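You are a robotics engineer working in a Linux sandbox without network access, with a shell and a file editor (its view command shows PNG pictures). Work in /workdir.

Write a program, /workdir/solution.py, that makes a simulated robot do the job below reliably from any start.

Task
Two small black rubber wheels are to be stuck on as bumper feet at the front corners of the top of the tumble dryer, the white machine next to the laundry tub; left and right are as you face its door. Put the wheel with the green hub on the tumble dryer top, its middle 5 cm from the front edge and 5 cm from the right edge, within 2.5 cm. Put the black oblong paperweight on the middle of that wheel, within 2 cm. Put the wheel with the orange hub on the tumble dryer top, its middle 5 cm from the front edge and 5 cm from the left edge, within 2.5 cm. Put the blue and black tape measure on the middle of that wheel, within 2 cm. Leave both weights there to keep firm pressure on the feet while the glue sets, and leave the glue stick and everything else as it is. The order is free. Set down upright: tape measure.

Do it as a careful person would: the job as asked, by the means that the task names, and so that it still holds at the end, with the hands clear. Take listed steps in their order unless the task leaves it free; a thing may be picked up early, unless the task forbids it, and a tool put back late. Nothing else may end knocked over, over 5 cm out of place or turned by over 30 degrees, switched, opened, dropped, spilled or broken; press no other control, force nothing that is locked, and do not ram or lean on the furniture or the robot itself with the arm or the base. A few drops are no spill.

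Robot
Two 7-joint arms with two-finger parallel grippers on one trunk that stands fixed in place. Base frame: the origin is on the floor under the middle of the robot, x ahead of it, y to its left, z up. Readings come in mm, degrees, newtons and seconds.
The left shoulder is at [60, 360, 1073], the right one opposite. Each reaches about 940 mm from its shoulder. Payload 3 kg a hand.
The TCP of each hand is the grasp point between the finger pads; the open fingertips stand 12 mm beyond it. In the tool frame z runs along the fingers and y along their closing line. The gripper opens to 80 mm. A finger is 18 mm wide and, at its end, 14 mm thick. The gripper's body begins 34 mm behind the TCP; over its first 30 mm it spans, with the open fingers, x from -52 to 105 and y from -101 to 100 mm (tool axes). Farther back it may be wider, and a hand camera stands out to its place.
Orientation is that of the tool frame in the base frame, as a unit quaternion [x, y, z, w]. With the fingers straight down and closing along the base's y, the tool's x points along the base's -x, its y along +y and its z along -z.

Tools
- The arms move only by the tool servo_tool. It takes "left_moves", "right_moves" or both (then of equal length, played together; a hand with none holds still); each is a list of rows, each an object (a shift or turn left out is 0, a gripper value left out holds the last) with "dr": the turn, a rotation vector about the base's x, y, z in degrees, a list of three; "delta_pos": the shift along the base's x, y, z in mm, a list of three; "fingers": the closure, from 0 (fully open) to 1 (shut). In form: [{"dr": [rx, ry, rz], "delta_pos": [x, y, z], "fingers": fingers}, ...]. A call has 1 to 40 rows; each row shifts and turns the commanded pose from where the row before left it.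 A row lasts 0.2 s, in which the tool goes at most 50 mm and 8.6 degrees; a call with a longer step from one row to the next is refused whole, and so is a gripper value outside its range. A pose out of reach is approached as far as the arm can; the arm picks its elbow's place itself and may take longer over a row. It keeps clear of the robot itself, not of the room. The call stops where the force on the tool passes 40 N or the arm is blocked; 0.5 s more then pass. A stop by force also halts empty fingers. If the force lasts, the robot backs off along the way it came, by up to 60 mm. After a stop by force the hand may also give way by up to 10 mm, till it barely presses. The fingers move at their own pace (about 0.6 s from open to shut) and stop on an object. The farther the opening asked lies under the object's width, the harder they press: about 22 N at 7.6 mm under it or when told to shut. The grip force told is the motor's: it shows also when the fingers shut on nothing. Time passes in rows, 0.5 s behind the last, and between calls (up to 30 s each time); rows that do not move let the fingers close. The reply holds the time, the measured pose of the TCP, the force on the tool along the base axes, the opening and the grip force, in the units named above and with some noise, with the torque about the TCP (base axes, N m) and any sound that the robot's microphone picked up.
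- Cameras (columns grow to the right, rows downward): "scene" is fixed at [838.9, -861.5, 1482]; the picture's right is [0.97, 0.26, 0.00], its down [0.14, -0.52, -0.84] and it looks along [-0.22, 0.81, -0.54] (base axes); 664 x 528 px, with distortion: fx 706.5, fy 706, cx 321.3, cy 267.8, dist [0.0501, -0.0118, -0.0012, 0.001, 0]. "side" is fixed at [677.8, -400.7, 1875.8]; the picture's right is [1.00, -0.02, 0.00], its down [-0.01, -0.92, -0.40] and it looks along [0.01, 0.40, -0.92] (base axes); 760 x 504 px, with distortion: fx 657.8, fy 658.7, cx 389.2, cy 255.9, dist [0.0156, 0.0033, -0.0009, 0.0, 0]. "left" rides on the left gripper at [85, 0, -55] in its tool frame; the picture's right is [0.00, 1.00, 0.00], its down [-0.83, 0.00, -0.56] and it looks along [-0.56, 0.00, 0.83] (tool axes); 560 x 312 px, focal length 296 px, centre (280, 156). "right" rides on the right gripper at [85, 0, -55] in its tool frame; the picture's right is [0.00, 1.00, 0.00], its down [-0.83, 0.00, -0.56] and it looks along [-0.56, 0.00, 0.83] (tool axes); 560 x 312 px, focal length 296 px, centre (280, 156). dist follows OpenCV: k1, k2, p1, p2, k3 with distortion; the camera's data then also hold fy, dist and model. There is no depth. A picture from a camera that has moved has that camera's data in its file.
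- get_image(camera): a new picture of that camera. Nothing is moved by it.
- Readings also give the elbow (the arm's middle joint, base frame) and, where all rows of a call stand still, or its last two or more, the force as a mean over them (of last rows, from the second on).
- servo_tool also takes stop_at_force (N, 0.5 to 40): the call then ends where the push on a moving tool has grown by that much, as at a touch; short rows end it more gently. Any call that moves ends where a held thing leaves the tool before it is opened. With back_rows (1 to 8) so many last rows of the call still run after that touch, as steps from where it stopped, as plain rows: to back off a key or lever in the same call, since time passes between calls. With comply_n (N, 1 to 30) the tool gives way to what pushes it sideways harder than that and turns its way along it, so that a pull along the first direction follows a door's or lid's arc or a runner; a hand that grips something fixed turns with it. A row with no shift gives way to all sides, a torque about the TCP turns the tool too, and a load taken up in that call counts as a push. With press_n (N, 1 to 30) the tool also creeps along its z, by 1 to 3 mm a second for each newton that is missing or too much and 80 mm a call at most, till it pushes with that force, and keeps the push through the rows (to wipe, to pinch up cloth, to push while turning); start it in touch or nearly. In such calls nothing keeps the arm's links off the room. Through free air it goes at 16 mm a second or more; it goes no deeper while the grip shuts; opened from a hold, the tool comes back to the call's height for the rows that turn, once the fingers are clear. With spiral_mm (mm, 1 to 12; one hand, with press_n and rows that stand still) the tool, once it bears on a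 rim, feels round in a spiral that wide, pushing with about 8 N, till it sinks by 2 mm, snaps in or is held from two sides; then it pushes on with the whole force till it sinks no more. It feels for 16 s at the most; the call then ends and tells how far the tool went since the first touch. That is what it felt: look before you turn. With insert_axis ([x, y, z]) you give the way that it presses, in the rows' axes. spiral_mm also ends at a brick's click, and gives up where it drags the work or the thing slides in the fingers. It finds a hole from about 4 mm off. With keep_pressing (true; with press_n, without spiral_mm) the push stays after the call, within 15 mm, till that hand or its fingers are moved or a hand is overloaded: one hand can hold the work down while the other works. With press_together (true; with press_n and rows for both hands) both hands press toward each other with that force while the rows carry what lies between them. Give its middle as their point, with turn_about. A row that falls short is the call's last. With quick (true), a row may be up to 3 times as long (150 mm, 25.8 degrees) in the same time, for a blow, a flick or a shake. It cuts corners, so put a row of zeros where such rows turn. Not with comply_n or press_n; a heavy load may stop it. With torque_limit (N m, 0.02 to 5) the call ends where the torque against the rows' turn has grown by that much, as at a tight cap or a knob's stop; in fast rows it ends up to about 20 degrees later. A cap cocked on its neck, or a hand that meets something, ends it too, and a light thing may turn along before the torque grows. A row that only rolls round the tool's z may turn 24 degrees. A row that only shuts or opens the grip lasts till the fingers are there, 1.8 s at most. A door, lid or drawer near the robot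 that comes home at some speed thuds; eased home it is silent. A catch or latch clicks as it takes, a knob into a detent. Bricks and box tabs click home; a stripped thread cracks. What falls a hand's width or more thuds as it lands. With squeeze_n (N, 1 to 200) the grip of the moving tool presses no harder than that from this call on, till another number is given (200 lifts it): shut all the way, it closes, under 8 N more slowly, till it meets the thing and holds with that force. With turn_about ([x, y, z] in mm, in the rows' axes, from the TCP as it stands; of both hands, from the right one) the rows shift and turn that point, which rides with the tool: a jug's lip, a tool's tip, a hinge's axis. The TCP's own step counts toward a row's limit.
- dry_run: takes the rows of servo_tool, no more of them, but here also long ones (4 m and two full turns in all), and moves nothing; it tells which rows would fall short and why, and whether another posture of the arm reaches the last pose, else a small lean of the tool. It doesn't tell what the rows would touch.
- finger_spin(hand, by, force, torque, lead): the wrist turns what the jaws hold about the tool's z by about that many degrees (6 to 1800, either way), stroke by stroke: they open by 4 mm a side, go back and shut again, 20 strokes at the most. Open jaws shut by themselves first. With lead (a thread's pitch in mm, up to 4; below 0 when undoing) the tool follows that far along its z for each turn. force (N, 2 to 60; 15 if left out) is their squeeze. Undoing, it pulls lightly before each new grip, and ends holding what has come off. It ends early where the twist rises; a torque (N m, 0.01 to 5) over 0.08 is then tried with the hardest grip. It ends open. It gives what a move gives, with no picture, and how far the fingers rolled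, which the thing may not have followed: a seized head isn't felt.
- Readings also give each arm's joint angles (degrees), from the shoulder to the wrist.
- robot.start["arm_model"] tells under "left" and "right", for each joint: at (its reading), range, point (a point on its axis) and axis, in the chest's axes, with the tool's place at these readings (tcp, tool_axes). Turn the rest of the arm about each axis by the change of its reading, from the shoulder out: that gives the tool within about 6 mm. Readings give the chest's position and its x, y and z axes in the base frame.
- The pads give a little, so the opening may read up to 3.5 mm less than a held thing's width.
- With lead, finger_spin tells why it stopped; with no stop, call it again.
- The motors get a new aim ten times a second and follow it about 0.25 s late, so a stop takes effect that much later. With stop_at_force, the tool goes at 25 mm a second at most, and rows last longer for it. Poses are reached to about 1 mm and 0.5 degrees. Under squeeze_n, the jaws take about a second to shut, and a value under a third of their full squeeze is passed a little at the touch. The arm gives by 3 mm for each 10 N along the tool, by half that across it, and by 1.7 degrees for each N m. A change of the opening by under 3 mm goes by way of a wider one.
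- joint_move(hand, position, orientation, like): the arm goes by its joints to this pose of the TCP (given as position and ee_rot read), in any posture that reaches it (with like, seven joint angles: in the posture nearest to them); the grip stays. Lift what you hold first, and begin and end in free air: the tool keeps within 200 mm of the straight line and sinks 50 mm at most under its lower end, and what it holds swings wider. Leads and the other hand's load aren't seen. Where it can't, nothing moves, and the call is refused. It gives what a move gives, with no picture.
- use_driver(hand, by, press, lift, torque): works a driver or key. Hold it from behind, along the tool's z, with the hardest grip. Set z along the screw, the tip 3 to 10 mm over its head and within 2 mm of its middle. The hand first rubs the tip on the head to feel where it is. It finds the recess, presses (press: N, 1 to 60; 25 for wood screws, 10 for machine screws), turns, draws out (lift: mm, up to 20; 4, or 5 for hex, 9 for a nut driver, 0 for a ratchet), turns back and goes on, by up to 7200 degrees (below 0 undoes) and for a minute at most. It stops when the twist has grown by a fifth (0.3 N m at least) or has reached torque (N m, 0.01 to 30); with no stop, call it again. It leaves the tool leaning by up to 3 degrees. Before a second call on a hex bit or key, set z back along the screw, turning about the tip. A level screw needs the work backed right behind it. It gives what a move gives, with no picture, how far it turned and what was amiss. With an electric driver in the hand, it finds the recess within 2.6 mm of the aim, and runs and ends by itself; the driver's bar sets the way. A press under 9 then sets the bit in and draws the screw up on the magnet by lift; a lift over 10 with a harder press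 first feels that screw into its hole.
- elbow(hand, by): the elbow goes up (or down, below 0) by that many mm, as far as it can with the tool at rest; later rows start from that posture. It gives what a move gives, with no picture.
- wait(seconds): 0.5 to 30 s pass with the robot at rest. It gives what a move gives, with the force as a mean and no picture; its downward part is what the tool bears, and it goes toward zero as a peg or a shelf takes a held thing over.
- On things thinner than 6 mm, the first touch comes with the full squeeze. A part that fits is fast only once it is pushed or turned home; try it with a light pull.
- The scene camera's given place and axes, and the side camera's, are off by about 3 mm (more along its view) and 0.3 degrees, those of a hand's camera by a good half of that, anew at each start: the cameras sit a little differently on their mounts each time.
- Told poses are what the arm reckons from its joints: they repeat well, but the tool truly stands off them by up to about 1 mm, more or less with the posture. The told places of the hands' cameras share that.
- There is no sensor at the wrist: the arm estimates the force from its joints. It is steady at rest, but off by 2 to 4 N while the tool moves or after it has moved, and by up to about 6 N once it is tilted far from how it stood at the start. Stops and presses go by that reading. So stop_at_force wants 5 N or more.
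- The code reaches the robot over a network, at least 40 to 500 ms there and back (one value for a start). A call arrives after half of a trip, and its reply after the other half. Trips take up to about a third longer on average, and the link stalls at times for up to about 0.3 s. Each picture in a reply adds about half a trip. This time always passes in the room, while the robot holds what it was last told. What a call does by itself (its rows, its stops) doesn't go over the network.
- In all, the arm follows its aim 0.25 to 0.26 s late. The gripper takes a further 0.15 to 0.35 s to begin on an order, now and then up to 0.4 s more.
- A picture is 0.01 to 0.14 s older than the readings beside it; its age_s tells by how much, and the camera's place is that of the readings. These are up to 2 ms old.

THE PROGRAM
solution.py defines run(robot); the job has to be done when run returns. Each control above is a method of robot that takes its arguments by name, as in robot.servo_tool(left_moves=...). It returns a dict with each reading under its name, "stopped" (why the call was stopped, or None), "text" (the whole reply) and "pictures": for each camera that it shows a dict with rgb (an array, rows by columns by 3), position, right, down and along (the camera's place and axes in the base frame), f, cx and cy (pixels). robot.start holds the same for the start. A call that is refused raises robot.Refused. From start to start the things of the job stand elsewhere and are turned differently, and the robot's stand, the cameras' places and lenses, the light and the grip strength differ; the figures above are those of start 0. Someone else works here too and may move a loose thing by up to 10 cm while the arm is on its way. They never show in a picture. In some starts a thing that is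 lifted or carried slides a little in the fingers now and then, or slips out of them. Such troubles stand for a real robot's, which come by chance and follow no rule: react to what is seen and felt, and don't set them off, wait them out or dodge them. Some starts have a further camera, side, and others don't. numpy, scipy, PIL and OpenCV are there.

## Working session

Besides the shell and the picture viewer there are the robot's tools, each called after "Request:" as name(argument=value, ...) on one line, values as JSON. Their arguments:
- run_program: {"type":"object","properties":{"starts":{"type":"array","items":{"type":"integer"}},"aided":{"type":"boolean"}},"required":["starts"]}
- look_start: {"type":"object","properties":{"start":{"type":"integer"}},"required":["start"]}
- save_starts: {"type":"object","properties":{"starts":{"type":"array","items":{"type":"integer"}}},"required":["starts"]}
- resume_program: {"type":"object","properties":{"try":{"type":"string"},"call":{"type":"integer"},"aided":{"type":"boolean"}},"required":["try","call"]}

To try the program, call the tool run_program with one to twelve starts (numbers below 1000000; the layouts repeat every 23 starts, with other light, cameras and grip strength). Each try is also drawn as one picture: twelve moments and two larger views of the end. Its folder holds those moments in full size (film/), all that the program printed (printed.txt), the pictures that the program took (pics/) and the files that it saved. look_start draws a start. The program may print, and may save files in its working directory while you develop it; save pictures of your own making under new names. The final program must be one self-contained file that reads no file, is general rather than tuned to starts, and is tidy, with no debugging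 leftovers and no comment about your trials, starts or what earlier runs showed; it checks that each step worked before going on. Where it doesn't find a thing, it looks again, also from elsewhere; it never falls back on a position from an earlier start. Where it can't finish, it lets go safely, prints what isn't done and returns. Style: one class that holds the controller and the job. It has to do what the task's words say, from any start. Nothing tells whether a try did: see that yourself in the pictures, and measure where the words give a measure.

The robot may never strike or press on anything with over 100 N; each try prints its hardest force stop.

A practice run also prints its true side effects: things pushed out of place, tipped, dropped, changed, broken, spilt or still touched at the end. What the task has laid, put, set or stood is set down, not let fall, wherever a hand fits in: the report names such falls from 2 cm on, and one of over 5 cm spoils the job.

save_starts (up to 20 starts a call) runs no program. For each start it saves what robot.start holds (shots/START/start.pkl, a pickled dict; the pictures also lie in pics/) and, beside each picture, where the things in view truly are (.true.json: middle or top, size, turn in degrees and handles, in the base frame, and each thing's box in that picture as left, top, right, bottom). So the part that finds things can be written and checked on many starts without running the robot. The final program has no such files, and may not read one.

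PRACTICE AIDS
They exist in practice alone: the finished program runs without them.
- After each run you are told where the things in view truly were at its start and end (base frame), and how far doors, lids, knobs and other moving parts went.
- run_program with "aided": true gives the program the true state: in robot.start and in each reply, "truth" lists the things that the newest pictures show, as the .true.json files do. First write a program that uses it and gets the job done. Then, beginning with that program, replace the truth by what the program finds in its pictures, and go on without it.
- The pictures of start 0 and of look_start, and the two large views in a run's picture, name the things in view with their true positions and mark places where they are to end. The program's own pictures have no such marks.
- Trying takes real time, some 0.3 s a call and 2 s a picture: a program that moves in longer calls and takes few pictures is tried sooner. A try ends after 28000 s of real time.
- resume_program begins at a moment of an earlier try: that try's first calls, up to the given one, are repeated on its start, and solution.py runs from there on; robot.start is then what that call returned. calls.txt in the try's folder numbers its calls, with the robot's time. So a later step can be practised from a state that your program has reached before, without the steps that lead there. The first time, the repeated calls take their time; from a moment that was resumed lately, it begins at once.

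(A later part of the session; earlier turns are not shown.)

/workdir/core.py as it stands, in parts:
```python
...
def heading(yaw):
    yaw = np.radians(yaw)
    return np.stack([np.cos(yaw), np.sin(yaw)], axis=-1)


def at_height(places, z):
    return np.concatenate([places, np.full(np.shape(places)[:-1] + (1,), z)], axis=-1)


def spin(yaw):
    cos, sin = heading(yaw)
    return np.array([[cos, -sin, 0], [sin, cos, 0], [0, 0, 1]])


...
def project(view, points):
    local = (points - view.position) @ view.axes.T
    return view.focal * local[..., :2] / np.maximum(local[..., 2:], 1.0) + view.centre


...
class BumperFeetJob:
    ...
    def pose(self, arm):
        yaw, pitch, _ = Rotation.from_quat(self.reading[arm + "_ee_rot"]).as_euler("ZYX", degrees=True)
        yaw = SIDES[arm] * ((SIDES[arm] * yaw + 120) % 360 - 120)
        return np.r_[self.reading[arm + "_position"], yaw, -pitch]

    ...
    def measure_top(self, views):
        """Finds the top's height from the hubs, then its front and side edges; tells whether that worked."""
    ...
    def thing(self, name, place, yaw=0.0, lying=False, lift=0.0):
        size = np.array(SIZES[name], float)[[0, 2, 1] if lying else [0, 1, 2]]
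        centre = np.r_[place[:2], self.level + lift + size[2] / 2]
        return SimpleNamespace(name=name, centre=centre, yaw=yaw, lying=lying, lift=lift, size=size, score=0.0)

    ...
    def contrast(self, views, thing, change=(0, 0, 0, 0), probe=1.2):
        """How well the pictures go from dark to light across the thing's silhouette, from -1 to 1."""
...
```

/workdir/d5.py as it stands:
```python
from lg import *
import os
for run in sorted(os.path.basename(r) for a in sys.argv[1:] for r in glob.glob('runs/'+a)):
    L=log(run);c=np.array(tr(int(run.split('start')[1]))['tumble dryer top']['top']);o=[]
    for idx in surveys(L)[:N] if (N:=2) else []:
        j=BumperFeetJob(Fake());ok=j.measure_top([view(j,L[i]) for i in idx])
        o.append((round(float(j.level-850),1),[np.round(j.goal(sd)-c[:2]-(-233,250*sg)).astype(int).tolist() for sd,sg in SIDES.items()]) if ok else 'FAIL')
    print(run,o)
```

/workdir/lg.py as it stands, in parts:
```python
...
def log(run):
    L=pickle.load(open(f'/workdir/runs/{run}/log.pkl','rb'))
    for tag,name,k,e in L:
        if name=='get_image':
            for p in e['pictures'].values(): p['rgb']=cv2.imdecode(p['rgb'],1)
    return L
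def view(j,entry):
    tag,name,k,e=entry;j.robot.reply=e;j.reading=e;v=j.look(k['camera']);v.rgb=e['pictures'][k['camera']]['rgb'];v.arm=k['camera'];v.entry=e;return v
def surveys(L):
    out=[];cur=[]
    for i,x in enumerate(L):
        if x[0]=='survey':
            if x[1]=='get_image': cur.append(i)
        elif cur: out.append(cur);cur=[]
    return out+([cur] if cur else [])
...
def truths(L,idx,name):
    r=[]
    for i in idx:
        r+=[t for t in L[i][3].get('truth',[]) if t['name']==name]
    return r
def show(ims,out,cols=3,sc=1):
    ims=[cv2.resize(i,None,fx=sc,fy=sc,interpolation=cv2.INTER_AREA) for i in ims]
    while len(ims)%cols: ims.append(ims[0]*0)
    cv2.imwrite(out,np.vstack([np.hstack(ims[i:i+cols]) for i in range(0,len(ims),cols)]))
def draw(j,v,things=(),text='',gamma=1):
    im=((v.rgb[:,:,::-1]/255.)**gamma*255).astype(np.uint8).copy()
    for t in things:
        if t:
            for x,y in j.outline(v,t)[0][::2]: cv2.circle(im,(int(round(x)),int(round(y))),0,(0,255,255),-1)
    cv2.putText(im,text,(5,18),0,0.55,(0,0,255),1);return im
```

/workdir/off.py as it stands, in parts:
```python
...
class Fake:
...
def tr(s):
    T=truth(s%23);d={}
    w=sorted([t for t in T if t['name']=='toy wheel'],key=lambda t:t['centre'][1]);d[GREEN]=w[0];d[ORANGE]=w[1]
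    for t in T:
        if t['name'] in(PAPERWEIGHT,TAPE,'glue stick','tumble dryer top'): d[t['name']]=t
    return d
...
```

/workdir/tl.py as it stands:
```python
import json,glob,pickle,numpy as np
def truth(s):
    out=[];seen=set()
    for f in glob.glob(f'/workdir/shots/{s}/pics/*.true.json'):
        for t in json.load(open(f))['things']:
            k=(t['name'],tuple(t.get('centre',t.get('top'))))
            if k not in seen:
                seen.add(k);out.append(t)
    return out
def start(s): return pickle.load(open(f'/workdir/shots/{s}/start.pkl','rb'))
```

```bash
cd /workdir && sed -n 268,497p core.py
```

```text
    def measure_top(self, views):
        """Finds the top's height from the hubs, then its front and side edges; tells whether that worked."""
        hubs = self.triangulate_hubs(views)
        if not len(hubs):
            return False
        self.level = np.median(hubs[:, 2]) - WHEEL_HEIGHT
        middle, yaws, half = hubs[:, :2].mean(axis=0), 180 + np.arange(-20, 21, 2.0), 150
        for slack in (np.arange(-3, 3.1), np.zeros(1)):
            front = self.find_edge(views, middle, yaws, (20 - half, half - 20))
            if front is None:
                return False
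            origin = front.point - 160 * front.out
            sides = {side: self.find_edge(views, origin, front.yaw - 90 * sign + slack, (-145, 145)) for side, sign in SIDES.items()}
            if None in sides.values():
                return False
            middle, yaws = (sides["left"].point + sides["right"].point) / 2, front.yaw + np.arange(-4, 4.1, 0.5)
            half = apart(middle, sides["left"].point)
        if 250 < half < 350:
            self.top = {"front": front, **sides}
        return self.top is not None

    def place_on_top(self, side, from_front, from_side):
        edges = (self.top["front"], self.top[side])
        limits = [edge.out @ edge.point - inset for edge, inset in zip(edges, (from_front, from_side))]
        return np.linalg.solve([edge.out for edge in edges], limits)

    def inset(self, places):
        """How far inside the top's edges these places lie."""
        return np.min([(edge.point - places) @ edge.out for edge in self.top.values()], axis=0)

    def overlay(self, views, layer, height):
        """For each grid cell at that height over the top, the share of the views that show the layer there."""
        points = at_height(GRID, self.level + height)
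        shares = known_mean([sample(view.layers[layer], project(view, points)) for view in views], axis=0)
        return np.where(self.inset(GRID) > 0, shares, 0).astype(np.float32)

    def peaks(self, shares, blur, least, most):
        shares = cv2.GaussianBlur(shares, (0, 0), blur / CELL)
        places = []
        while shares.max() > least and len(places) < most:
            places.append(GRID.reshape(-1, 2)[shares.argmax()].astype(float))
            shares[np.linalg.norm(GRID - places[-1], axis=-1) < 24] = 0
        return places

    def find_fixtures(self, views):
        """The glue stick, by its teal cap, and the blue drawer cabinet, as boxes to keep clear of."""
        front = self.top["front"]
        caps = self.peaks(self.overlay(views, "teal", 80), 6, 0.3, 1)
        fixtures = [SimpleNamespace(centre=np.r_[cap, self.level + 50], yaw=0, size=np.array([36, 36, 104])) for cap in caps]
        _, labels, stats, _ = cv2.connectedComponentsWithStats((self.overlay(views, "blue", 0) > 0.1).astype(np.uint8))
        for k in 1 + np.flatnonzero(stats[1:, cv2.CC_STAT_WIDTH] * CELL > 125):
            turn = spin(front.yaw + 180)[:2, :2]
            depth, across = (GRID[labels == k] @ turn).T
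            near = depth.min()
            low, high = np.array([near - 15, across.min() - 60]), np.array([near + 300, across[depth < near + 20].max() + 3])
            fixtures.append(SimpleNamespace(
                centre=np.r_[turn @ (low + high) / 2, self.level + 160], yaw=front.yaw, size=np.r_[high - low, 320]))
        return fixtures

    def thing(self, name, place, yaw=0.0, lying=False, lift=0.0):
        size = np.array(SIZES[name], float)[[0, 2, 1] if lying else [0, 1, 2]]
        centre = np.r_[place[:2], self.level + lift + size[2] / 2]
        return SimpleNamespace(name=name, centre=centre, yaw=yaw, lying=lying, lift=lift, size=size, score=0.0)

    def outline(self, view, thing, change=(0, 0, 0, 0), count=80):
        """Pixels evenly round a thing's silhouette, shifted and turned by change, with their outward normals."""
        body = HULLS[thing.name][:, [0, 2, 1] if thing.lying else [0, 1, 2]]
        points = thing.centre + change[:3] + body @ spin(thing.yaw + change[3]).T
        hull = cv2.convexHull(project(view, points).astype(np.float32))[:, 0]
        steps = np.roll(hull, -1, axis=0) - hull
        lengths = np.linalg.norm(steps, axis=1) + 1e-6
        ends = np.cumsum(lengths)
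        along = (np.arange(count) + 0.5) / count * ends[-1]
        k = np.searchsorted(ends, along)
        tangents = steps[k] / lengths[k, None]
        return hull[k] + tangents * (along - ends[k] + lengths[k])[:, None], tangents[:, ::-1] * (1, -1)

    def contrast(self, views, thing, change=(0, 0, 0, 0), probe=1.2):
        """How well the pictures go from dark to light across the thing's silhouette, from -1 to 1."""
        rises = []
        for view in views:
            rim, outward = self.outline(view, thing, change)
            reach = max(1.5, probe * view.focal / np.linalg.norm(thing.centre - view.position))
            probes = rim + np.array([-reach, reach, reach + 3])[:, None, None] * outward
            inside, outside, beyond = sample(view.layers["shade"], probes)
            rises.append(1.5 * (outside - inside) / (np.maximum(outside, beyond) + 0.1))
        return known_mean(np.tanh(rises), least=40)

    def fit(self, views, thing, free="xyt", probes=(6, 2.5, 0.8)):
        """The thing, shifted along x, y, z and turned (t), as far as these are free, to match the pictures."""
        freedoms = np.eye(4)[["xyzt".index(letter) for letter in free]]
        amounts = np.zeros(len(free))
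        for probe in probes:
            simplex = amounts + np.vstack([0 * amounts, probe * np.eye(len(free))])
            best = minimize(
                lambda trial: -self.contrast(views, thing, trial @ freedoms, probe), amounts, method="Nelder-Mead",
                options={"initial_simplex": simplex, "xatol": probe / 8, "fatol": 0.01},
            )
            amounts = best.x
        change = amounts @ freedoms
        return SimpleNamespace(**{**vars(thing), "centre": thing.centre + change[:3], "yaw": thing.yaw + change[3], "score": -best.fun})

    def right_colour(self, views, weight):
        """Whether there is blue within the outline just if this is to be the tape measure."""
        blue = []
        for view in views:
            rim, _ = self.outline(view, weight)
            middle = rim.mean(axis=0)
            blue.append(sample(view.layers["blue"], middle + np.linspace(0.3, 0.9, 7)[:, None, None] * (rim - middle)))
        return (known_mean(blue) > 0.03) == (weight.name == TAPE)

    def find_wheel(self, views, name):
        seeds = self.peaks(self.overlay(views, name, WHEEL_HEIGHT), 5, 0.2, 3)
        wheels = [self.fit(views, self.thing(name, seed), "xy", (2.5, 0.8)) for seed in seeds]
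        return max((wheel for wheel in wheels if wheel.score > 0.3), key=lambda wheel: wheel.score, default=None)

    def find_weight(self, views, name):
        """Tries the weight's shape at each dark patch on the top; the tape measure may also lie on its side."""
        dark = self.overlay(views, "dark", SIZES[name][2] / 2)
        for box in self.fixtures:
            dark[box_distance(box, at_height(GRID, box.centre[2])) < 0] = 0
        guesses = [self.things[name]] if name in self.things else []
        stances = [(yaw, False) for yaw in range(0, 180, 45)] + [(yaw, True) for yaw in range(0, 360, 90) if name == TAPE]
        for seed in self.peaks(dark, 14, 0.4, 10):
            if self.right_colour(views, self.thing(name, seed)):
                guesses += [self.thing(name, seed, *stance) for stance in stances]
        weights = guesses
        for free, probes, most in (("xyt", (10,), None), ("xyt", (5,), 10), ("xyzt", (3, 1), 4)):
            weights = sorted((self.fit(views, weight, free, probes) for weight in weights[:most]), key=lambda weight: -weight.score)
        weights = [weight for weight in weights if weight.score > 0.3 and self.right_colour(views, weight)]
        return max(weights, key=lambda weight: weight.score - 0.03 * weight.lying, default=None)

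    def covers(self, weight, wheel):
        return box_distance(weight, np.r_[wheel.centre[:2], weight.centre[2]]) < 12

    def take_stock(self, views):
        """Renews what is known of the top and all on it; tells whether every thing is accounted for."""
        if self.top is None and not self.measure_top(views):
            return False
        self.fixtures = self.find_fixtures(views)
        weights = [weight for name in WEIGHTS.values() if (weight := self.find_weight(views, name))]
        wheels = []
        for name in WHEELS.values():
            wheel, before = self.find_wheel(views, name), self.things.get(name)
            if not wheel and before and any(self.covers(weight, before) for weight in weights):
                wheel = before
            wheels += [wheel] if wheel else []
        self.things = {wheel.name: wheel for wheel in wheels}
        for weight in weights:
            lift = WHEEL_HEIGHT * any(self.covers(weight, wheel) for wheel in wheels)
            self.things[weight.name] = self.fit(views, self.thing(weight.name, weight.centre, weight.yaw, weight.lying, lift))
        return len(self.things) == len(SIZES)

    def survey(self):
        """Looks the top over, and once more from elsewhere if anything is missing."""
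        views = self.look_around(VIEWPOINTS)
        if not self.take_stock(views):
            self.take_stock(views + self.look_around(SPARE_VIEWPOINTS))
        if self.top is None:
            raise RuntimeError("the dryer's top was not found")

    def recheck(self, arm, thing):
        """The thing as the hand's camera now shows it from close by, or None if it is no longer there."""
        views = [self.look(arm)]
        expected = self.thing(thing.name, thing.centre, thing.yaw, thing.lying, thing.lift)
        seen = self.fit(views, expected, "xy" if thing.name in WHEELS.values() else "xyt", (5, 2.5, 1.2))
        if seen.score > 0.25 and apart(seen.centre, thing.centre) < 10 and abs(seen.yaw - thing.yaw) < 12:
            return seen
        print(f"The {thing.name} is not where it was.")
        return None

    def held_centre(self, move):
        """Where the middle of the weight that rests on its wheel is: it may have slid along between the fingers."""
        views, pose = [self.look(move.arm)], self.pose(move.arm)
        places = pose[:2] + np.arange(-36, 37)[:, None] * heading(pose[3])
        return max(places, key=lambda place: self.contrast(views, self.thing(move.thing.name, place, pose[3], lift=WHEEL_HEIGHT)))

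    # ------------------------------------------------------------ planning

    def goal(self, side):
        return self.place_on_top(side, INSET, INSET)

    def spots(self):
        """Places where a thing may be put for a while, or that a carry may go round by."""
        insets = [(80, 220), (80, 300), *itertools.product((160, 240), (80, 190, 300))]
        return [self.place_on_top(side, *inset) for inset in insets for side in SIDES if inset[1] < 300 or side == "left"]

    def wheel_done(self, things, side):
        return WHEELS[side] in things and apart(things[WHEELS[side]].centre, self.goal(side)) < 12

    def weight_done(self, things, side):
        weight = things.get(WEIGHTS[side])
        if not weight or not self.wheel_done(things, side) or (weight.name == TAPE and weight.lying):
            return False
        return apart(weight.centre, things[WHEELS[side]].centre) < 10

    def reach_offset(self, arm, poses):
        """From the shoulder to where the wrist meets the tool's axis, in the tool's axes."""
        return orientation(poses).inv().apply(poses[:, :3] - self.shoulders[arm]) - (0, 0, 207)

    def strain(self, arm, poses):
        """How awkward each pose is for the arm, from its link lengths; infinite where it can't be held."""
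        x, y, along = self.reach_offset(arm, poses).T
        stretch = np.hypot(along, np.hypot(x, y) - 88)
        forearm = np.arccos(np.clip((stretch ** 2 + 393 ** 2 - 327 ** 2) / (2 * 393 * stretch), -1, 1))
        bend = np.degrees(np.arccos(along / stretch) - forearm) - 12
        twist = SIDES[arm] * np.degrees(np.arctan2(y, x))
        cost = np.maximum(stretch - 680, 0) / 8 + np.maximum(15 - bend, 0) / 5 + abs(twist - 10) / 30
        return np.where((stretch < 712) & (bend > -15) & (twist > -15) & (twist < 165), cost, np.inf)

    def crowding(self, arm, poses, points, obstacles):
        """How close the wrist and these points of the tool come to the obstacles; infinite if too close."""
        inward = -self.reach_offset(arm, poses) * (1, 1, 0)
        inward /= np.linalg.norm(inward, axis=1, keepdims=True)
        wrist = np.stack([88 * inward - (0, 0, 207), 153 * inward - (0, 0, 282)], axis=1)
        turns = orientation(poses).as_matrix().transpose(0, 2, 1)
        gaps = np.full(len(poses), np.inf)
        for parts, radius in ((points, 0), (wrist, 65)):
            placed = poses[:, None, :3] + parts @ turns
            for box in obstacles:
                gaps = np.minimum(gaps, box_distance(box, placed).min(axis=1) - radius)
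        return np.where(gaps > 5, (np.maximum(25 - gaps, 0) / 5) ** 2, np.inf)

    def hand_points(self, width):
        finger = FINGER + (0, width / 2, 0)
        return np.vstack([HAND, finger, finger * (1, -1, 1)])

    def opening(self, thing):
        return thing.size[1] + (30 if thing.name == TAPE else 20)
```

```bash
cd /workdir && cat runs/009_start14/dev.txt; cat runs/009_start4/dev.txt; cat runs/009_start18/dev.txt; cat off.py; nproc; python3 d5.py '009*'
```

```text
[10 15s] survey level 853.9 gr[735 -31] y0  s0.61 or[738  68] y0  s0.63 pa[748 -92] y179  s0.57 ta[874  55] y179  s0.50
[10 15s] MOVE orange wheel left cost 3.6 [738  68 868  30   0] -> [[619, 256, 0]]
[13 25s]   recheck orange wheel (array([ 0.9, -0.9,  0. ]), 0.0, 0.62)
[15 30s]   recheck orange wheel (array([ 1.6, -0.6,  0. ]), 0.0, 0.67)
[19 40s]   gripped 34.6 [740.   67.  864.2  30.    0.1] q [  27   48   -5   77    5   55 -129]
[22 50s]   touched h 0.0 [618.5 256.  864.5  -0.1   0.2] [0.4, -1.7, 0.7] 34.4 q [  14   21   -4  124    3   35 -172]
[36 68s] survey level 850.5 gr[735 -30] y0  s0.60 or[617 254] y0  s0.57 pa[749 -91] y179  s0.51 ta[875  55] y179  s0.50
[36 68s] MOVE green wheel right cost 7.6 [735 -30 864 -70   0] -> [[649, 6, -51], [619, -236, 0]]
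[39 78s]   recheck green wheel (array([-0.8,  1.4,  0. ]), 0.0, 0.69)
[41 82s]   recheck green wheel (array([-1. ,  1.1,  0. ]), 0.0, 0.73)
[45 92s]   gripped 34.4 [733.7 -28.8 864.6 -70.    0.2] q [ 20  51   9  73  -8  57 -80]
[49 106s]   touched h -0.1 [ 617.7 -236.2  864.4    0.2    0.1] [1.2, -0.7, -1.1] 34.4 q [  -8   23   21  123  -14   36 -158]
[63 123s] survey level 850.5 gr[ 619 -237] y0  s0.58 or[617 254] y0  s0.58 pa[749 -91] y179  s0.53 ta[875  55] y179  s0.50
[63 123s] MOVE paperweight right cost 2.2 [749 -91 866   0   0] -> [[619, -157, 0], [619, -237, 0]]
[66 132s]   recheck paperweight (array([-0.6, -0.2,  0. ]), 0.3, 0.61)
[68 136s]   recheck paperweight (array([-0.3,  0.1,  0. ]), 0.4, 0.65)
[71 143s]   gripped 34.7 [748.3 -91.2 867.2   0.3   0.5] q [  17   47    6   78   -6   55 -156]
[74 148s]   recheck green wheel (array([-0.8,  1.3,  0. ]), 0.0, 0.74)
[76 155s]   touched h 11.9 [ 618.7 -235.5  879.1   -0.2    0.2] [0.1, -0.9, 0.7] 34.7 q [   7   20    6  123   -3   37 -165]
[77 155s]   held at 2.0
[91 172s] survey level 850.5 gr[ 618 -235] y0  s0.74 or[617 254] y0  s0.59 pa[ 619 -235] y0 ^ s0.49 ta[875  55] y179  s0.50
[91 172s] MOVE tape measure left cost 10.6 [875  55 897  -1  40] -> [[617, 174, 50], [617, 254, 50]]
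[94 180s]   recheck tape measure (array([-1.4, -1.3,  0. ]), 2.0, 0.49)
[96 184s]   recheck tape measure (array([ 0.6, -1. ,  0. ]), 1.3, 0.46)
[99 191s]   gripped 31.9 [874.8  54.  896.6   0.7  39.9] q [  28   60  -11   64  -20   20 -137]
[102 197s]   recheck orange wheel (array([ 1.2, -1. ,  0. ]), 0.0, 0.63)
[104 202s]   touched h 29.9 [618.2 253.  926.4  49.5  39.9] [-1.2, -0.1, -1.9] 31.7 q [ 75  24 -60 132 -40  27 -76]
[105 202s]   held at 0.0
[119 221s] survey level 850.5 gr[ 618 -235] y0  s0.74 or[600 282] y0  s0.35 pa[ 619 -235] y0 ^ s0.49 ta[622 250] y93 L^ s0.28
[119 221s] PRINT Not in place: orange wheel, tape measure
[10 13s] survey level 849.0 gr[737 -69] y0  s0.60 or[730 110] y0  s0.62 pa[919  -9] y0  s0.61 ta[848 241] y179  s0.48
[10 13s] MOVE orange wheel left cost 1.3 [730 110 863 -10   0] -> [[617, 262, 0]]
[13 22s]   recheck orange wheel (array([-1.4,  0.6,  0. ]), 0.0, 0.69)
[15 27s]   recheck orange wheel (array([-2.4,  1. ,  0. ]), 0.0, 0.71)
[19 34s]   gripped 34.2 [727.7 110.7 864.3  -9.9  -0. ] q [  27   43   -8   86    7   51 -173]
[22 44s]   touched h -0.3 [617.4 262.  864.2   0.1   0.3] [-0.2, -1.0, 0.9] 34.2 q [  22   21  -12  124    8   35 -175]
[36 60s] survey level 850.5 gr[737 -69] y0  s0.58 or[620 264] y0  s0.54 pa[919  -9] y0  s0.60 ta[847 240] y178  s0.45
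[36 60s] MOVE green wheel right cost 1.6 [737 -69 864  10   0] -> [[621, -238, 0]]
[39 67s]   recheck green wheel (array([0.1, 1.4, 0. ]), 0.0, 0.65)
[41 71s]   recheck green wheel (array([0.6, 1.2, 0. ]), 0.0, 0.68)
[45 79s]   gripped 34.5 [738.  -67.6 864.3  10.   -0.1] q [  23   48    1   77    0   55 -166]
[48 89s]   touched h 0.1 [ 622.1 -238.2  864.4    0.1   -0.1] [-0.8, -0.5, 0.6] 34.5 q [  15   22   -3  122    2   36 -169]
[62 104s] survey level 850.3 gr[ 621 -237] y0  s0.56 or[620 264] y0  s0.53 pa[919  -9] y0  s0.61 ta[847 241] y178  s0.46
[62 104s] MOVE tape measure left cost 3.3 [847 241 893  -2  10] -> [[620, 184, 0], [620, 264, 0]]
[65 111s]   recheck tape measure (array([-2.3,  1. ,  0. ]), 1.8, 0.59)
[67 116s]   recheck tape measure (array([-2.3,  0.6,  0. ]), 1.6, 0.63)
[70 122s]   gripped 31.9 [845.1 240.8 893.5   0.   10.1] q [  18   52  -13   69   11   50 -176]
[73 127s]   recheck orange wheel (array([-0.5,  0.9,  0. ]), 0.0, 0.71)
[75 134s]   touched h 11.7 [619.2 264.9 905.2   0.   10.2] [-0.5, -0.4, -1.3] 31.9 q [  30   15  -20  131    7   25 -175]
[76 134s]   held at 5.0
[90 148s] survey level 850.3 gr[ 621 -237] y0  s0.55 or[619 265] y0  s0.71 pa[919  -9] y0  s0.60 ta[620 267] y1 ^ s0.45
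[90 148s] PRINT Not in place: paperweight
[10 14s] survey level 852.5 gr[ 860 -160] y0  s0.65 or[853 -32] y0  s0.62 pa[ 889 -367] y0  s0.58 ta[762 -59] y0  s0.51
[10 14s] MOVE green wheel right cost 5.2 [ 860 -160  868    0   15] -> [[853, -193, -1], [668, -339, -10]]
[13 22s]   recheck green wheel (array([ 1.8, -0.2,  0. ]), 0.0, 0.66)
[15 26s]   recheck green wheel (array([ 2.6, -0. ,  0. ]), 0.0, 0.68)
[19 34s]   gripped 34.7 [ 862.  -159.2  866.4   -0.    15.2] q [  16   60   -3   60   -2   46 -164]
[23 46s]   touched h 0.0 [ 669.7 -339.9  866.5  -10.1   15.2] [0.1, -0.2, 1.1] 34.7 q [   9   24   -6  125   -3   16 -164]
[37 62s] survey level 850.6 gr[ 669 -339] y0  s0.69 or[854 -32] y0  s0.64 pa[ 889 -368] y0  s0.55 ta[762 -59] y0  s0.52
[37 62s] MOVE paperweight right cost 6.3 [ 889 -368  869    0   20] -> [[666, -259, -10], [669, -339, -10]]
[40 70s]   recheck paperweight (array([ 0.5, -0.2,  0. ]), -0.4, 0.61)
[42 75s]   recheck paperweight (array([ 0.3, -0.3,  0. ]), -0.3, 0.64)
[45 81s]   gripped 34.9 [ 888.9 -367.8  869.     0.1   19.8] q [   5   57   -9   66   12   37 -186]
[48 86s]   recheck green wheel (array([-0.1, -0.3,  0. ]), 0.0, 0.73)
[50 93s]   touched h 11.7 [ 669.5 -339.   880.5  -10.1   20. ] [0.2, 0.5, 0.5] 34.9 q [  22   23  -19  128    8   11 -172]
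[51 93s]   held at 2.0
[65 108s] survey level 850.6 gr[ 669 -340] y0  s0.73 or[854 -32] y0  s0.63 pa[ 670 -339] y169 ^ s0.60 ta[762 -59] y179  s0.52
[65 108s] MOVE tape measure right cost 11.4 [762 -59 894   0   5] -> [[689, -95, 10]]
[68 120s]   recheck tape measure (array([0.9, 0.9, 0. ]), 0.3, 0.55)
[70 124s]   recheck tape measure (array([0.8, 1.1, 0. ]), -0.2, 0.6)
[73 131s]   gripped 31.8 [762.3 -57.6 894.5  -0.3   5.2] q [  24   48   -1   74   -2   54 -155]
[76 140s]   touched h 0.3 [689.  -93.9 894.7   9.8   5.2] [-0.3, 0.4, -2.7] 31.8 q [  22   33    1  100   -2   42 -165]
[90 154s] survey level 850.6 gr[ 669 -340] y0  s0.73 or[854 -32] y0  s0.64 pa[ 671 -339] y169 ^ s0.61 ta[690 -95] y9  s0.50
[90 154s] MOVE orange wheel right cost 6.6 [854 -32 867  20  25] -> [[765, 18, 24], [650, 154, 30]]
[93 162s]   recheck orange wheel (array([1.2, 1. , 0. ]), 0.0, 0.69)
[95 166s]   recheck orange wheel (array([0.9, 0.8, 0. ]), 0.0, 0.7)
[99 175s]   gripped 34.9 [854.5 -31.2 867.1  19.7  25.3] q [  23   63    0   57   -2   34 -176]
[103 187s]   touched h -0.3 [649.7 155.5 866.9  29.9  25.2] [0.1, 1.2, 0.4] 34.9 q [  43   47   -2   88  -10   21 -160]
[117 202s] survey level 850.5 gr[ 669 -340] y0  s0.73 or[649 153] y0  s0.61 pa[ 670 -339] y169 ^ s0.61 ta[690 -95] y10  s0.50
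[117 202s] MOVE tape measure right cost 2.9 [690 -95 894  10   5] -> [[652, 73, 30], [649, 153, 30]]
[120 210s]   recheck tape measure (array([-0.2,  0.3,  0. ]), -0.4, 0.55)
[122 214s]   recheck tape measure (array([0.5, 0.4, 0. ]), 0.5, 0.54)
[125 220s]   gripped 32.0 [691.  -93.9 894.5  10.7   4.7] q [  24   33   -1  100    0   43 -168]
[128 225s]   recheck orange wheel (array([1. , 1.4, 0. ]), 0.0, 0.7)
[130 231s]   touched h 12.1 [650.2 154.3 906.5  29.9   4.9] [-0.6, -0.3, -2.7] 31.8 q [  38   51    6   66   -7   58 -166]
[131 231s]   held at -2.0
[145 248s] survey level 850.5 gr[ 669 -340] y0  s0.73 or[650 154] y0  s0.70 pa[ 670 -339] y169 ^ s0.61 ta[649 152] y29 ^ s0.46
[145 248s] PRINT Both feet are in place and weighted.
import pickle,sys,time,importlib,numpy as np,cv2
import core
from core import *
from tl import truth,start
class Fake:
    def __init__(s): s.start=start(0)
    def get_image(s,camera): return s.reply
def load(s):
    L=pickle.load(open(f'runs/007_start{s}/survey.pkl','rb'))
    r=Fake();j=BumperFeetJob(r);views=[]
    for a,rep in L:
        r.reply=rep;j.reading=rep;v=j.look(a);v.rgb=rep['pictures'][a]['rgb'];views.append(v)
    return j,views
def tr(s):
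    T=truth(s%23);d={}
    w=sorted([t for t in T if t['name']=='toy wheel'],key=lambda t:t['centre'][1]);d[GREEN]=w[0];d[ORANGE]=w[1]
    for t in T:
        if t['name'] in(PAPERWEIGHT,TAPE,'glue stick','tumble dryer top'): d[t['name']]=t
    return d
if __name__=='__main__':
  np.set_printoptions(precision=1,suppress=True)
  for s in (2,4,9,14,17,18,21,35,53,56):
    j,views=load(s);d=tr(s);c=np.array(d['tumble dryer top']['top'])
    t=time.time();ok=j.measure_top(views)
    print(s,ok,'level %.1f'%j.level,'t %.1f'%(time.time()-t),end=' ')
    if not ok: print();continue
    print([j.place_on_top(sd,50,50)-c[:2]-(-233,250*sg) for sd,sg in SIDES.items()],[e.yaw for e in j.top.values()])
    for f in j.find_fixtures(views): print('    fix',f.centre-c,f.size, (f.centre-c)[0]-f.size[0]/2,(f.centre-c)[1]+f.size[1]/2)
    for n in SIZES:
        t=time.time();th=(j.find_wheel if 'wheel' in n else j.find_weight)(views,n)
        print('   ',n,None if th is None else (th.centre-d[n]['centre'],round(th.yaw),th.lying,round(th.score,2)),'t %.1f'%(time.time()-t))
2
009_start13 [(-0.1, [[-1, 1], [-1, 5]]), (-0.1, [[-2, 1], [-2, 5]])]
009_start14 [(3.9, [[-1, -4], [-1, 4]]), (4.0, [[-1, -4], [-1, 2]])]
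009_start18 [(2.5, [[-20, -6], [-2, 1]]), (1.9, [[-20, -5], [-3, 1]])]
009_start21 [(1.7, [[-2, -1], [-2, 3]]), (0.7, [[-4, 0], [-4, 4]])]
009_start22 [(-0.3, [[-3, 0], [-3, 4]]), (-0.1, [[-4, 1], [-4, 3]])]
009_start4 [(-1.0, [[-3, 2], [1, 2]]), (-1.7, [[-4, 3], [0, 3]])]
009_start7 [(-1.5, [[-6, 1], [-6, -3]]), (-1.8, [[-6, 1], [-6, -1]])]
009_start9 [(2.3, [[0, 1], [0, 5]]), (2.5, [[-1, 0], [-1, 4]])]
```

```bash
cd /workdir && cat > d8.py <<'E'
from lg import *
run=sys.argv[1];L=log(run);c=np.array(tr(int(run.split('start')[1]))['tumble dryer top']['top'])
idx=surveys(L)[0];j=BumperFeetJob(Fake());V=[view(j,L[i]) for i in idx];ok=j.measure_top(V)
print(c,j.level,{k:(e.point,e.yaw) for k,e in j.top.items()})
G=np.stack(np.meshgrid(np.arange(1100,500,-1.),np.arange(c[1]+400,c[1]-400,-1.),indexing='ij'),-1)
ims=[]
for v in V:
    px=project(v,at_height(G,850.)).astype(np.float32)
    im=cv2.remap(v.rgb[:,:,::-1].copy(),px,None,cv2.INTER_LINEAR)
    for e in j.top.values():
        for t in range(-400,400,20):
            p=e.point+t*heading(e.yaw+90);cv2.circle(im,(int(c[1]+400-p[1]),int(1100-p[0])),1,(0,0,255),-1)
    ims.append(im)
show(ims,'v/a.png',cols=2,sc=.75)
show([v.rgb[:,:,::-1] for v in V],'v/b.png',cols=2)
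E
python3 d8.py 009_start18
```

```text
[903. -90. 850.] 852.5439637797713 {'front': (array([609.1, -95.3]), np.float64(182.0)), 'left': (array([758.6, 208.1]), np.float64(92.0)), 'right': (array([ 779.4, -385.5]), np.float64(272.0))}
```

View /workdir/v/a.png

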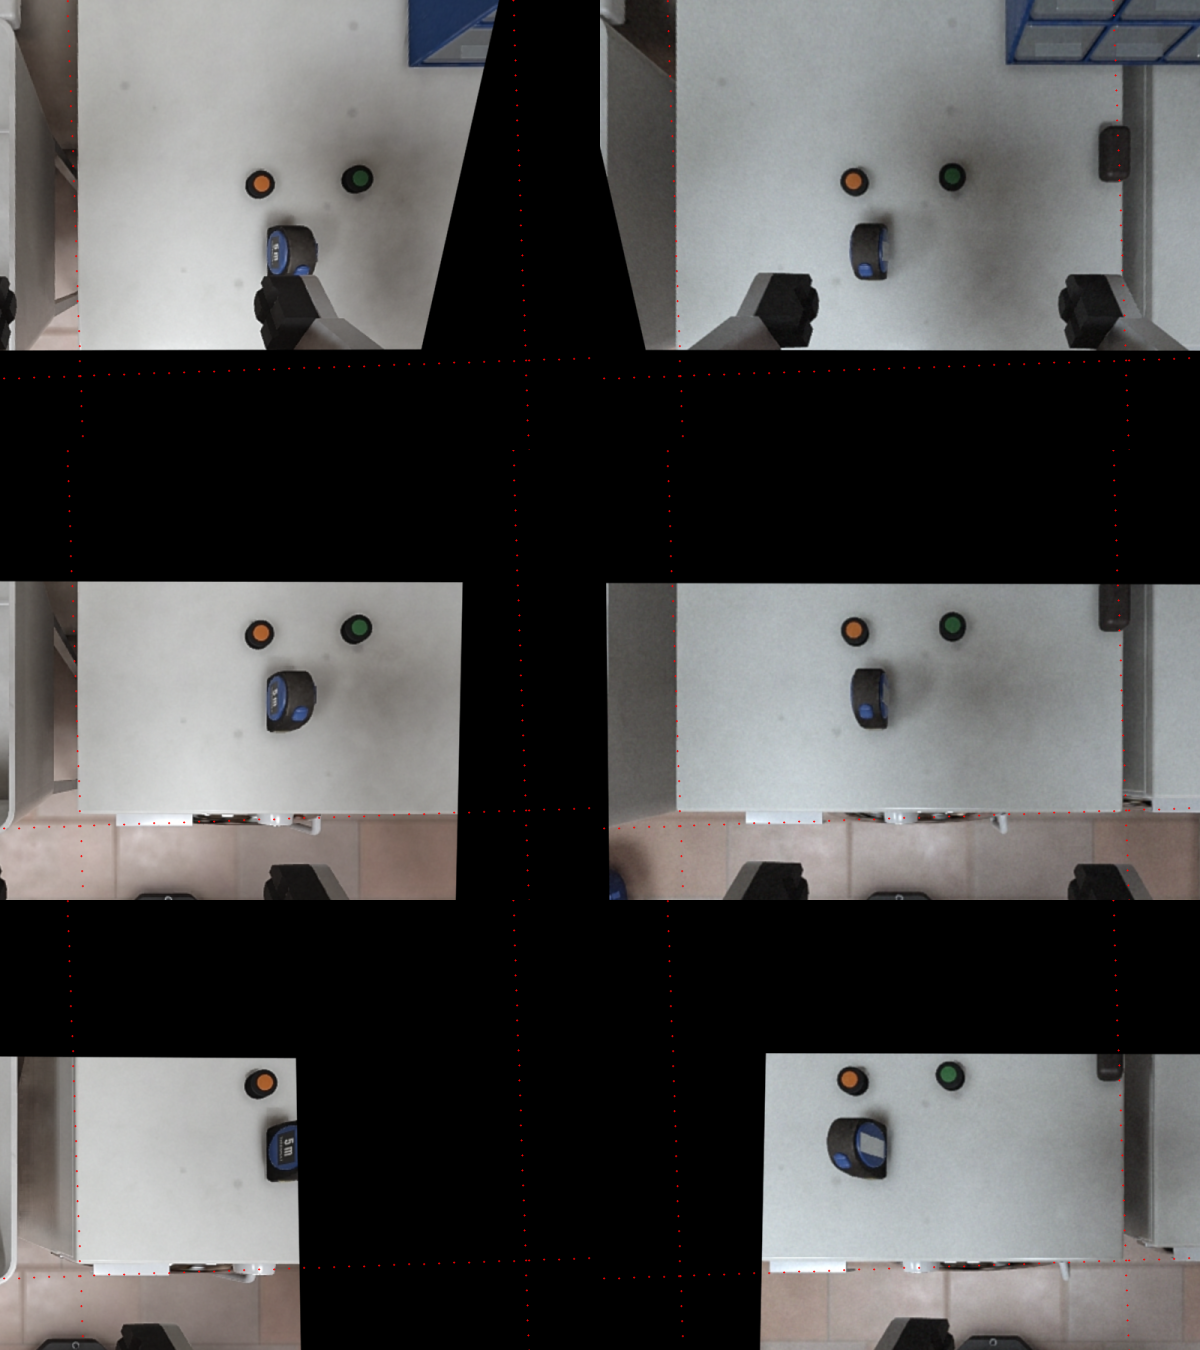

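View /workdir/v/b.png

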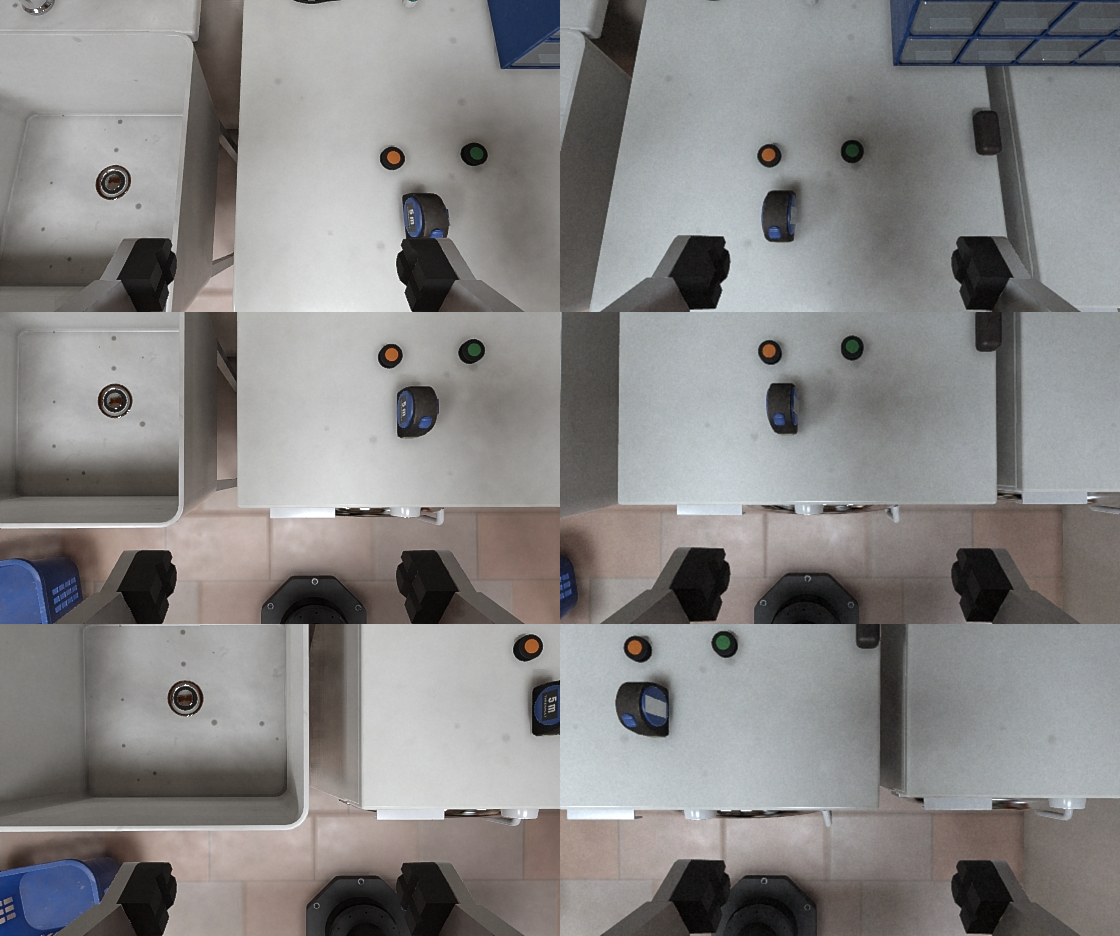

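```bash
cd /workdir && grep -h -E "MOVE|touched|held at|PRINT" runs/00[89]*/dev.txt | awk '/MOVE/{printf "\n%s %s %s |", $4,$5,$6} /touched/{printf " h=%s", $5} /held at/{printf " dx=%s",$5} /PRINT/{$1="";$2="";$3="";printf " %s",$0}' | cut -c1-150; cat d6.py
```

```text
green wheel right |    The green wheel slipped out of the fingers.
green wheel right | h=6.651e+02
orange wheel left | h=2.086e+02
tape measure left | h=6.638e+02
paperweight right cost | h=668.6    Both feet are in place and weighted.
orange wheel left | h=6.673e+02
green wheel right | h=6.662e+02
paperweight right cost | h=668.2
tape measure left | h=6.688e+02    Both feet are in place and weighted.
green wheel right | h=664.9
paperweight right cost |    The hand did not get down to the paperweight.
tape measure left | h=1.798e+02
orange wheel right |    The hand did not get down to the orange wheel.
paperweight right cost | h=666.8
orange wheel right |    The hand did not get down to the orange wheel.
orange wheel left | h=210.2
tape measure left | h=2.100e+02    Both feet are in place and weighted.
orange wheel left | h=2.632e+02
green wheel right |    The fingers did not close on the green wheel.
green wheel right | h=6.190e+02
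tape measure left |    Stopped: -0.2124999999999999 is not a number from 0 to 1    Not in place: tape measure, paperweight
green wheel right |    The fingers did not close on the green wheel.
green wheel right | h=0.0
orange wheel right | h=0.3
tape measure left | h=12.8 dx=2.0
paperweight right cost | h=11.8 dx=7.0    Both feet are in place and weighted.
orange wheel left | h=0.0
green wheel right | h=-0.1
paperweight right cost | h=11.9 dx=2.0
tape measure left | h=29.9 dx=0.0    Not in place: orange wheel, tape measure
green wheel right | h=0.0
paperweight right cost | h=11.7 dx=2.0
tape measure right | h=0.3
orange wheel right | h=-0.3
tape measure right | h=12.1 dx=-2.0    Both feet are in place and weighted.
green wheel right |    The green wheel is not where it was.
green wheel right | h=0.0
paperweight right cost | h=12.6 dx=0.0
tape measure left | h=-0.1
orange wheel left | h=0.2
tape measure left | h=12.3 dx=0.0    Both feet are in place and weighted.
green wheel right | h=-0.3
paperweight right cost | h=12.0 dx=1.0
tape measure left | h=0.8
orange wheel right | h=0.1
tape measure left | h=12.1 dx=4.0    Both feet are in place and weighted.
orange wheel left | h=-0.3
green wheel right | h=0.1
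tape measure left | h=11.7 dx=5.0    Not in place: paperweight
orange wheel left | h=-0.2
tape measure left | h=12.6 dx=0.0
paperweight right cost | h=0.2
green wheel right | h=-0.1
paperweight right cost |    The paperweight slipped out of the fingers.
paperweight right cost | h=12.3 dx=2.0    Both feet are in place and weighted.
green wheel right | h=-0.2
orange wheel left | h=0.1
tape measure left | h=11.8 dx=-1.0
paperweight right cost | h=-0.4
paperweight right cost | h=12.3 dx=2.0    Both feet are in place and weighted.
from lg import *
import os
for run in sorted(os.path.basename(r) for a in sys.argv[1:] for r in glob.glob('runs/'+a)):
    L=log(run);j=BumperFeetJob(Fake());j.level=850.3
    for i,x in enumerate(L):
        if x[1]=='get_image' and x[0].split()[0] in('gripped','carry','down') and 'wheel' not in x[0]:
            v=view(j,x);n=x[0].split(' ',1)[1];T=truths(L,[i],n);p=j.pose(v.arm)
            if not T: continue
            t=T[0];q=j.thing(n,np.array(t['centre'],float),p[3]);q.centre=np.array(t['centre'],float)
            loc=(q.centre-p[:3])@spin(p[3]);q.centre-=spin(p[3])@[0,loc[1],0]
            o=[]
            for pr in (0.6,1.2,2.5):
                dx=np.arange(-30,31.);c=np.array([j.contrast([v],q,np.r_[d*heading(p[3]),0,0],pr) for d in dx])
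                o.append((int(dx[c.argmax()]),round(float(c.max()),2),round(float(c[abs(dx)<4].max()),2)))
            print(run[4:],i,x[0][:12],'tilt %2.0f'%p[4],'in hand',loc,'pitch',t['tilt'],o)
```

```bash
cd /workdir && cat > d9.py <<'E'
from lg import *
import os
ims=[]
for run in sorted(os.path.basename(r) for a in sys.argv[1:] for r in glob.glob('runs/'+a)):
    L=log(run);j=BumperFeetJob(Fake());j.level=850.3
    for i,x in enumerate(L):
        if x[1]=='get_image' and x[0].split()[0] in('carry',) and 'wheel' not in x[0]:
            v=view(j,x);n=x[0].split(' ',1)[1];T=truths(L,[i],n);p=j.pose(v.arm)
            q=j.thing(n,p[:2],p[3],lift=40)
            loc=None
            if T: loc=(np.array(T[0]['centre'])-q.centre)@spin(p[3]),T[0]['tilt']
            D=[(dx,dz) for dx in range(-30,31,2) for dz in range(-40,7,2)]
            c=np.array([j.contrast([v],q,np.r_[dx*heading(p[3]),dz,0],1.5) for dx,dz in D]);D=np.array(D)
            near=(abs(D)<=6).all(1)
            print(run[4:],i,n[:5],'tilt %2.0f'%p[4],'true',loc,'best',D[c.argmax()],'%.2f'%c.max(),'near',D[near][c[near].argmax()],'%.2f'%c[near].max())
            ims.append(draw(j,v,[q],run[4:]+' %d'%p[4],.6))
show(ims[:12],'v/a.png',cols=3,sc=.8)
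E
OMP_NUM_THREADS=1 python3 d9.py '009*' '008*'
```

```text
start0 91 tape  tilt  5 true (array([ 0.4,  0.2, -0.8]), 0) best [ 0 -4] 0.61 near [ 0 -4] 0.61
start0 117 paper tilt 40 true (array([ 1. ,  0.4, -0.3]), 0) best [2 0] 0.35 near [2 0] 0.35
start19 69 paper tilt -0 true (array([ 1. , -0.4, -0.3]), 0) best [ 0 -6] 0.51 near [ 0 -6] 0.51
start19 95 tape  tilt 20 true (array([-1.8, -0.3, -0.8]), 1) best [ 0 -4] 0.48 near [ 0 -4] 0.48
start22 101 paper tilt 40 true (array([ 0.3,  0.1, -1.3]), 0) best [  2 -18] 0.33 near [ 0 -6] 0.30
start22 169 tape  tilt 15 true (array([-1.4, -0.6, -0.8]), 0) best [ -4 -16] 0.46 near [-2 -6] 0.42
start13 95 tape  tilt  5 true (array([ 1.5, -0.4, -0.8]), 0) best [ 2 -2] 0.62 near [ 2 -2] 0.62
start13 123 paper tilt 40 true (array([ 4.8,  0.4, -0.3]), 0) best [6 0] 0.48 near [6 0] 0.48
start14 73 paper tilt -0 true (array([-0.5,  0. ,  0.7]), 1) best [ 0 -2] 0.53 near [ 0 -2] 0.53
start14 101 tape  tilt 40 true (array([  2.2,   0. , -28.8]), 1) best [  0 -40] 0.32 near [ 0 -6] 0.22
start18 47 paper tilt 20 true (array([ 0.2, -0.5, -0.3]), 1) best [2 0] 0.46 near [2 0] 0.46
start18 127 tape  tilt  5 true (array([-2.1, -0.7,  0.2]), 0) best [ -8 -18] 0.50 near [-2 -4] 0.35
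start21 64 paper tilt 40 true (array([-1.4,  0.8, -1.3]), 0) best [ 0 -8] 0.30 near [ 0 -6] 0.29
start21 143 tape  tilt  0 true (array([-1.8,  0.4, -0.8]), 1) best [-2 -8] 0.68 near [-2 -6] 0.66
start22 46 paper tilt 40 true (array([ 0.9,  0. , -1.3]), 1) best [  2 -12] 0.30 near [ 2 -6] 0.28
start22 125 tape  tilt 15 true (array([ 0.2, -0.9,  0.2]), 1) best [ 0 -6] 0.50 near [ 0 -6] 0.50
start4 72 tape  tilt 10 true (array([0.2, 0. , 0.2]), 0) best [-2 -6] 0.43 near [-2 -6] 0.43
start7 46 tape  tilt 20 true (array([ 1.4, -0.5,  0.2]), 0) best [ 0 -4] 0.52 near [ 0 -4] 0.52
start7 148 paper tilt  5 true (array([-0. ,  0.1, -0.3]), 0) best [ -4 -10] 0.38 near [-2 -6] 0.36
start9 72 tape  tilt 10 true (array([-1.2, -0.3,  0.2]), 0) best [-2 -6] 0.63 near [-2 -6] 0.63
start9 125 paper tilt  0 true (array([ 0.5,  0.3, -0.3]), 0) best [4 2] 0.52 near [4 2] 0.52
```

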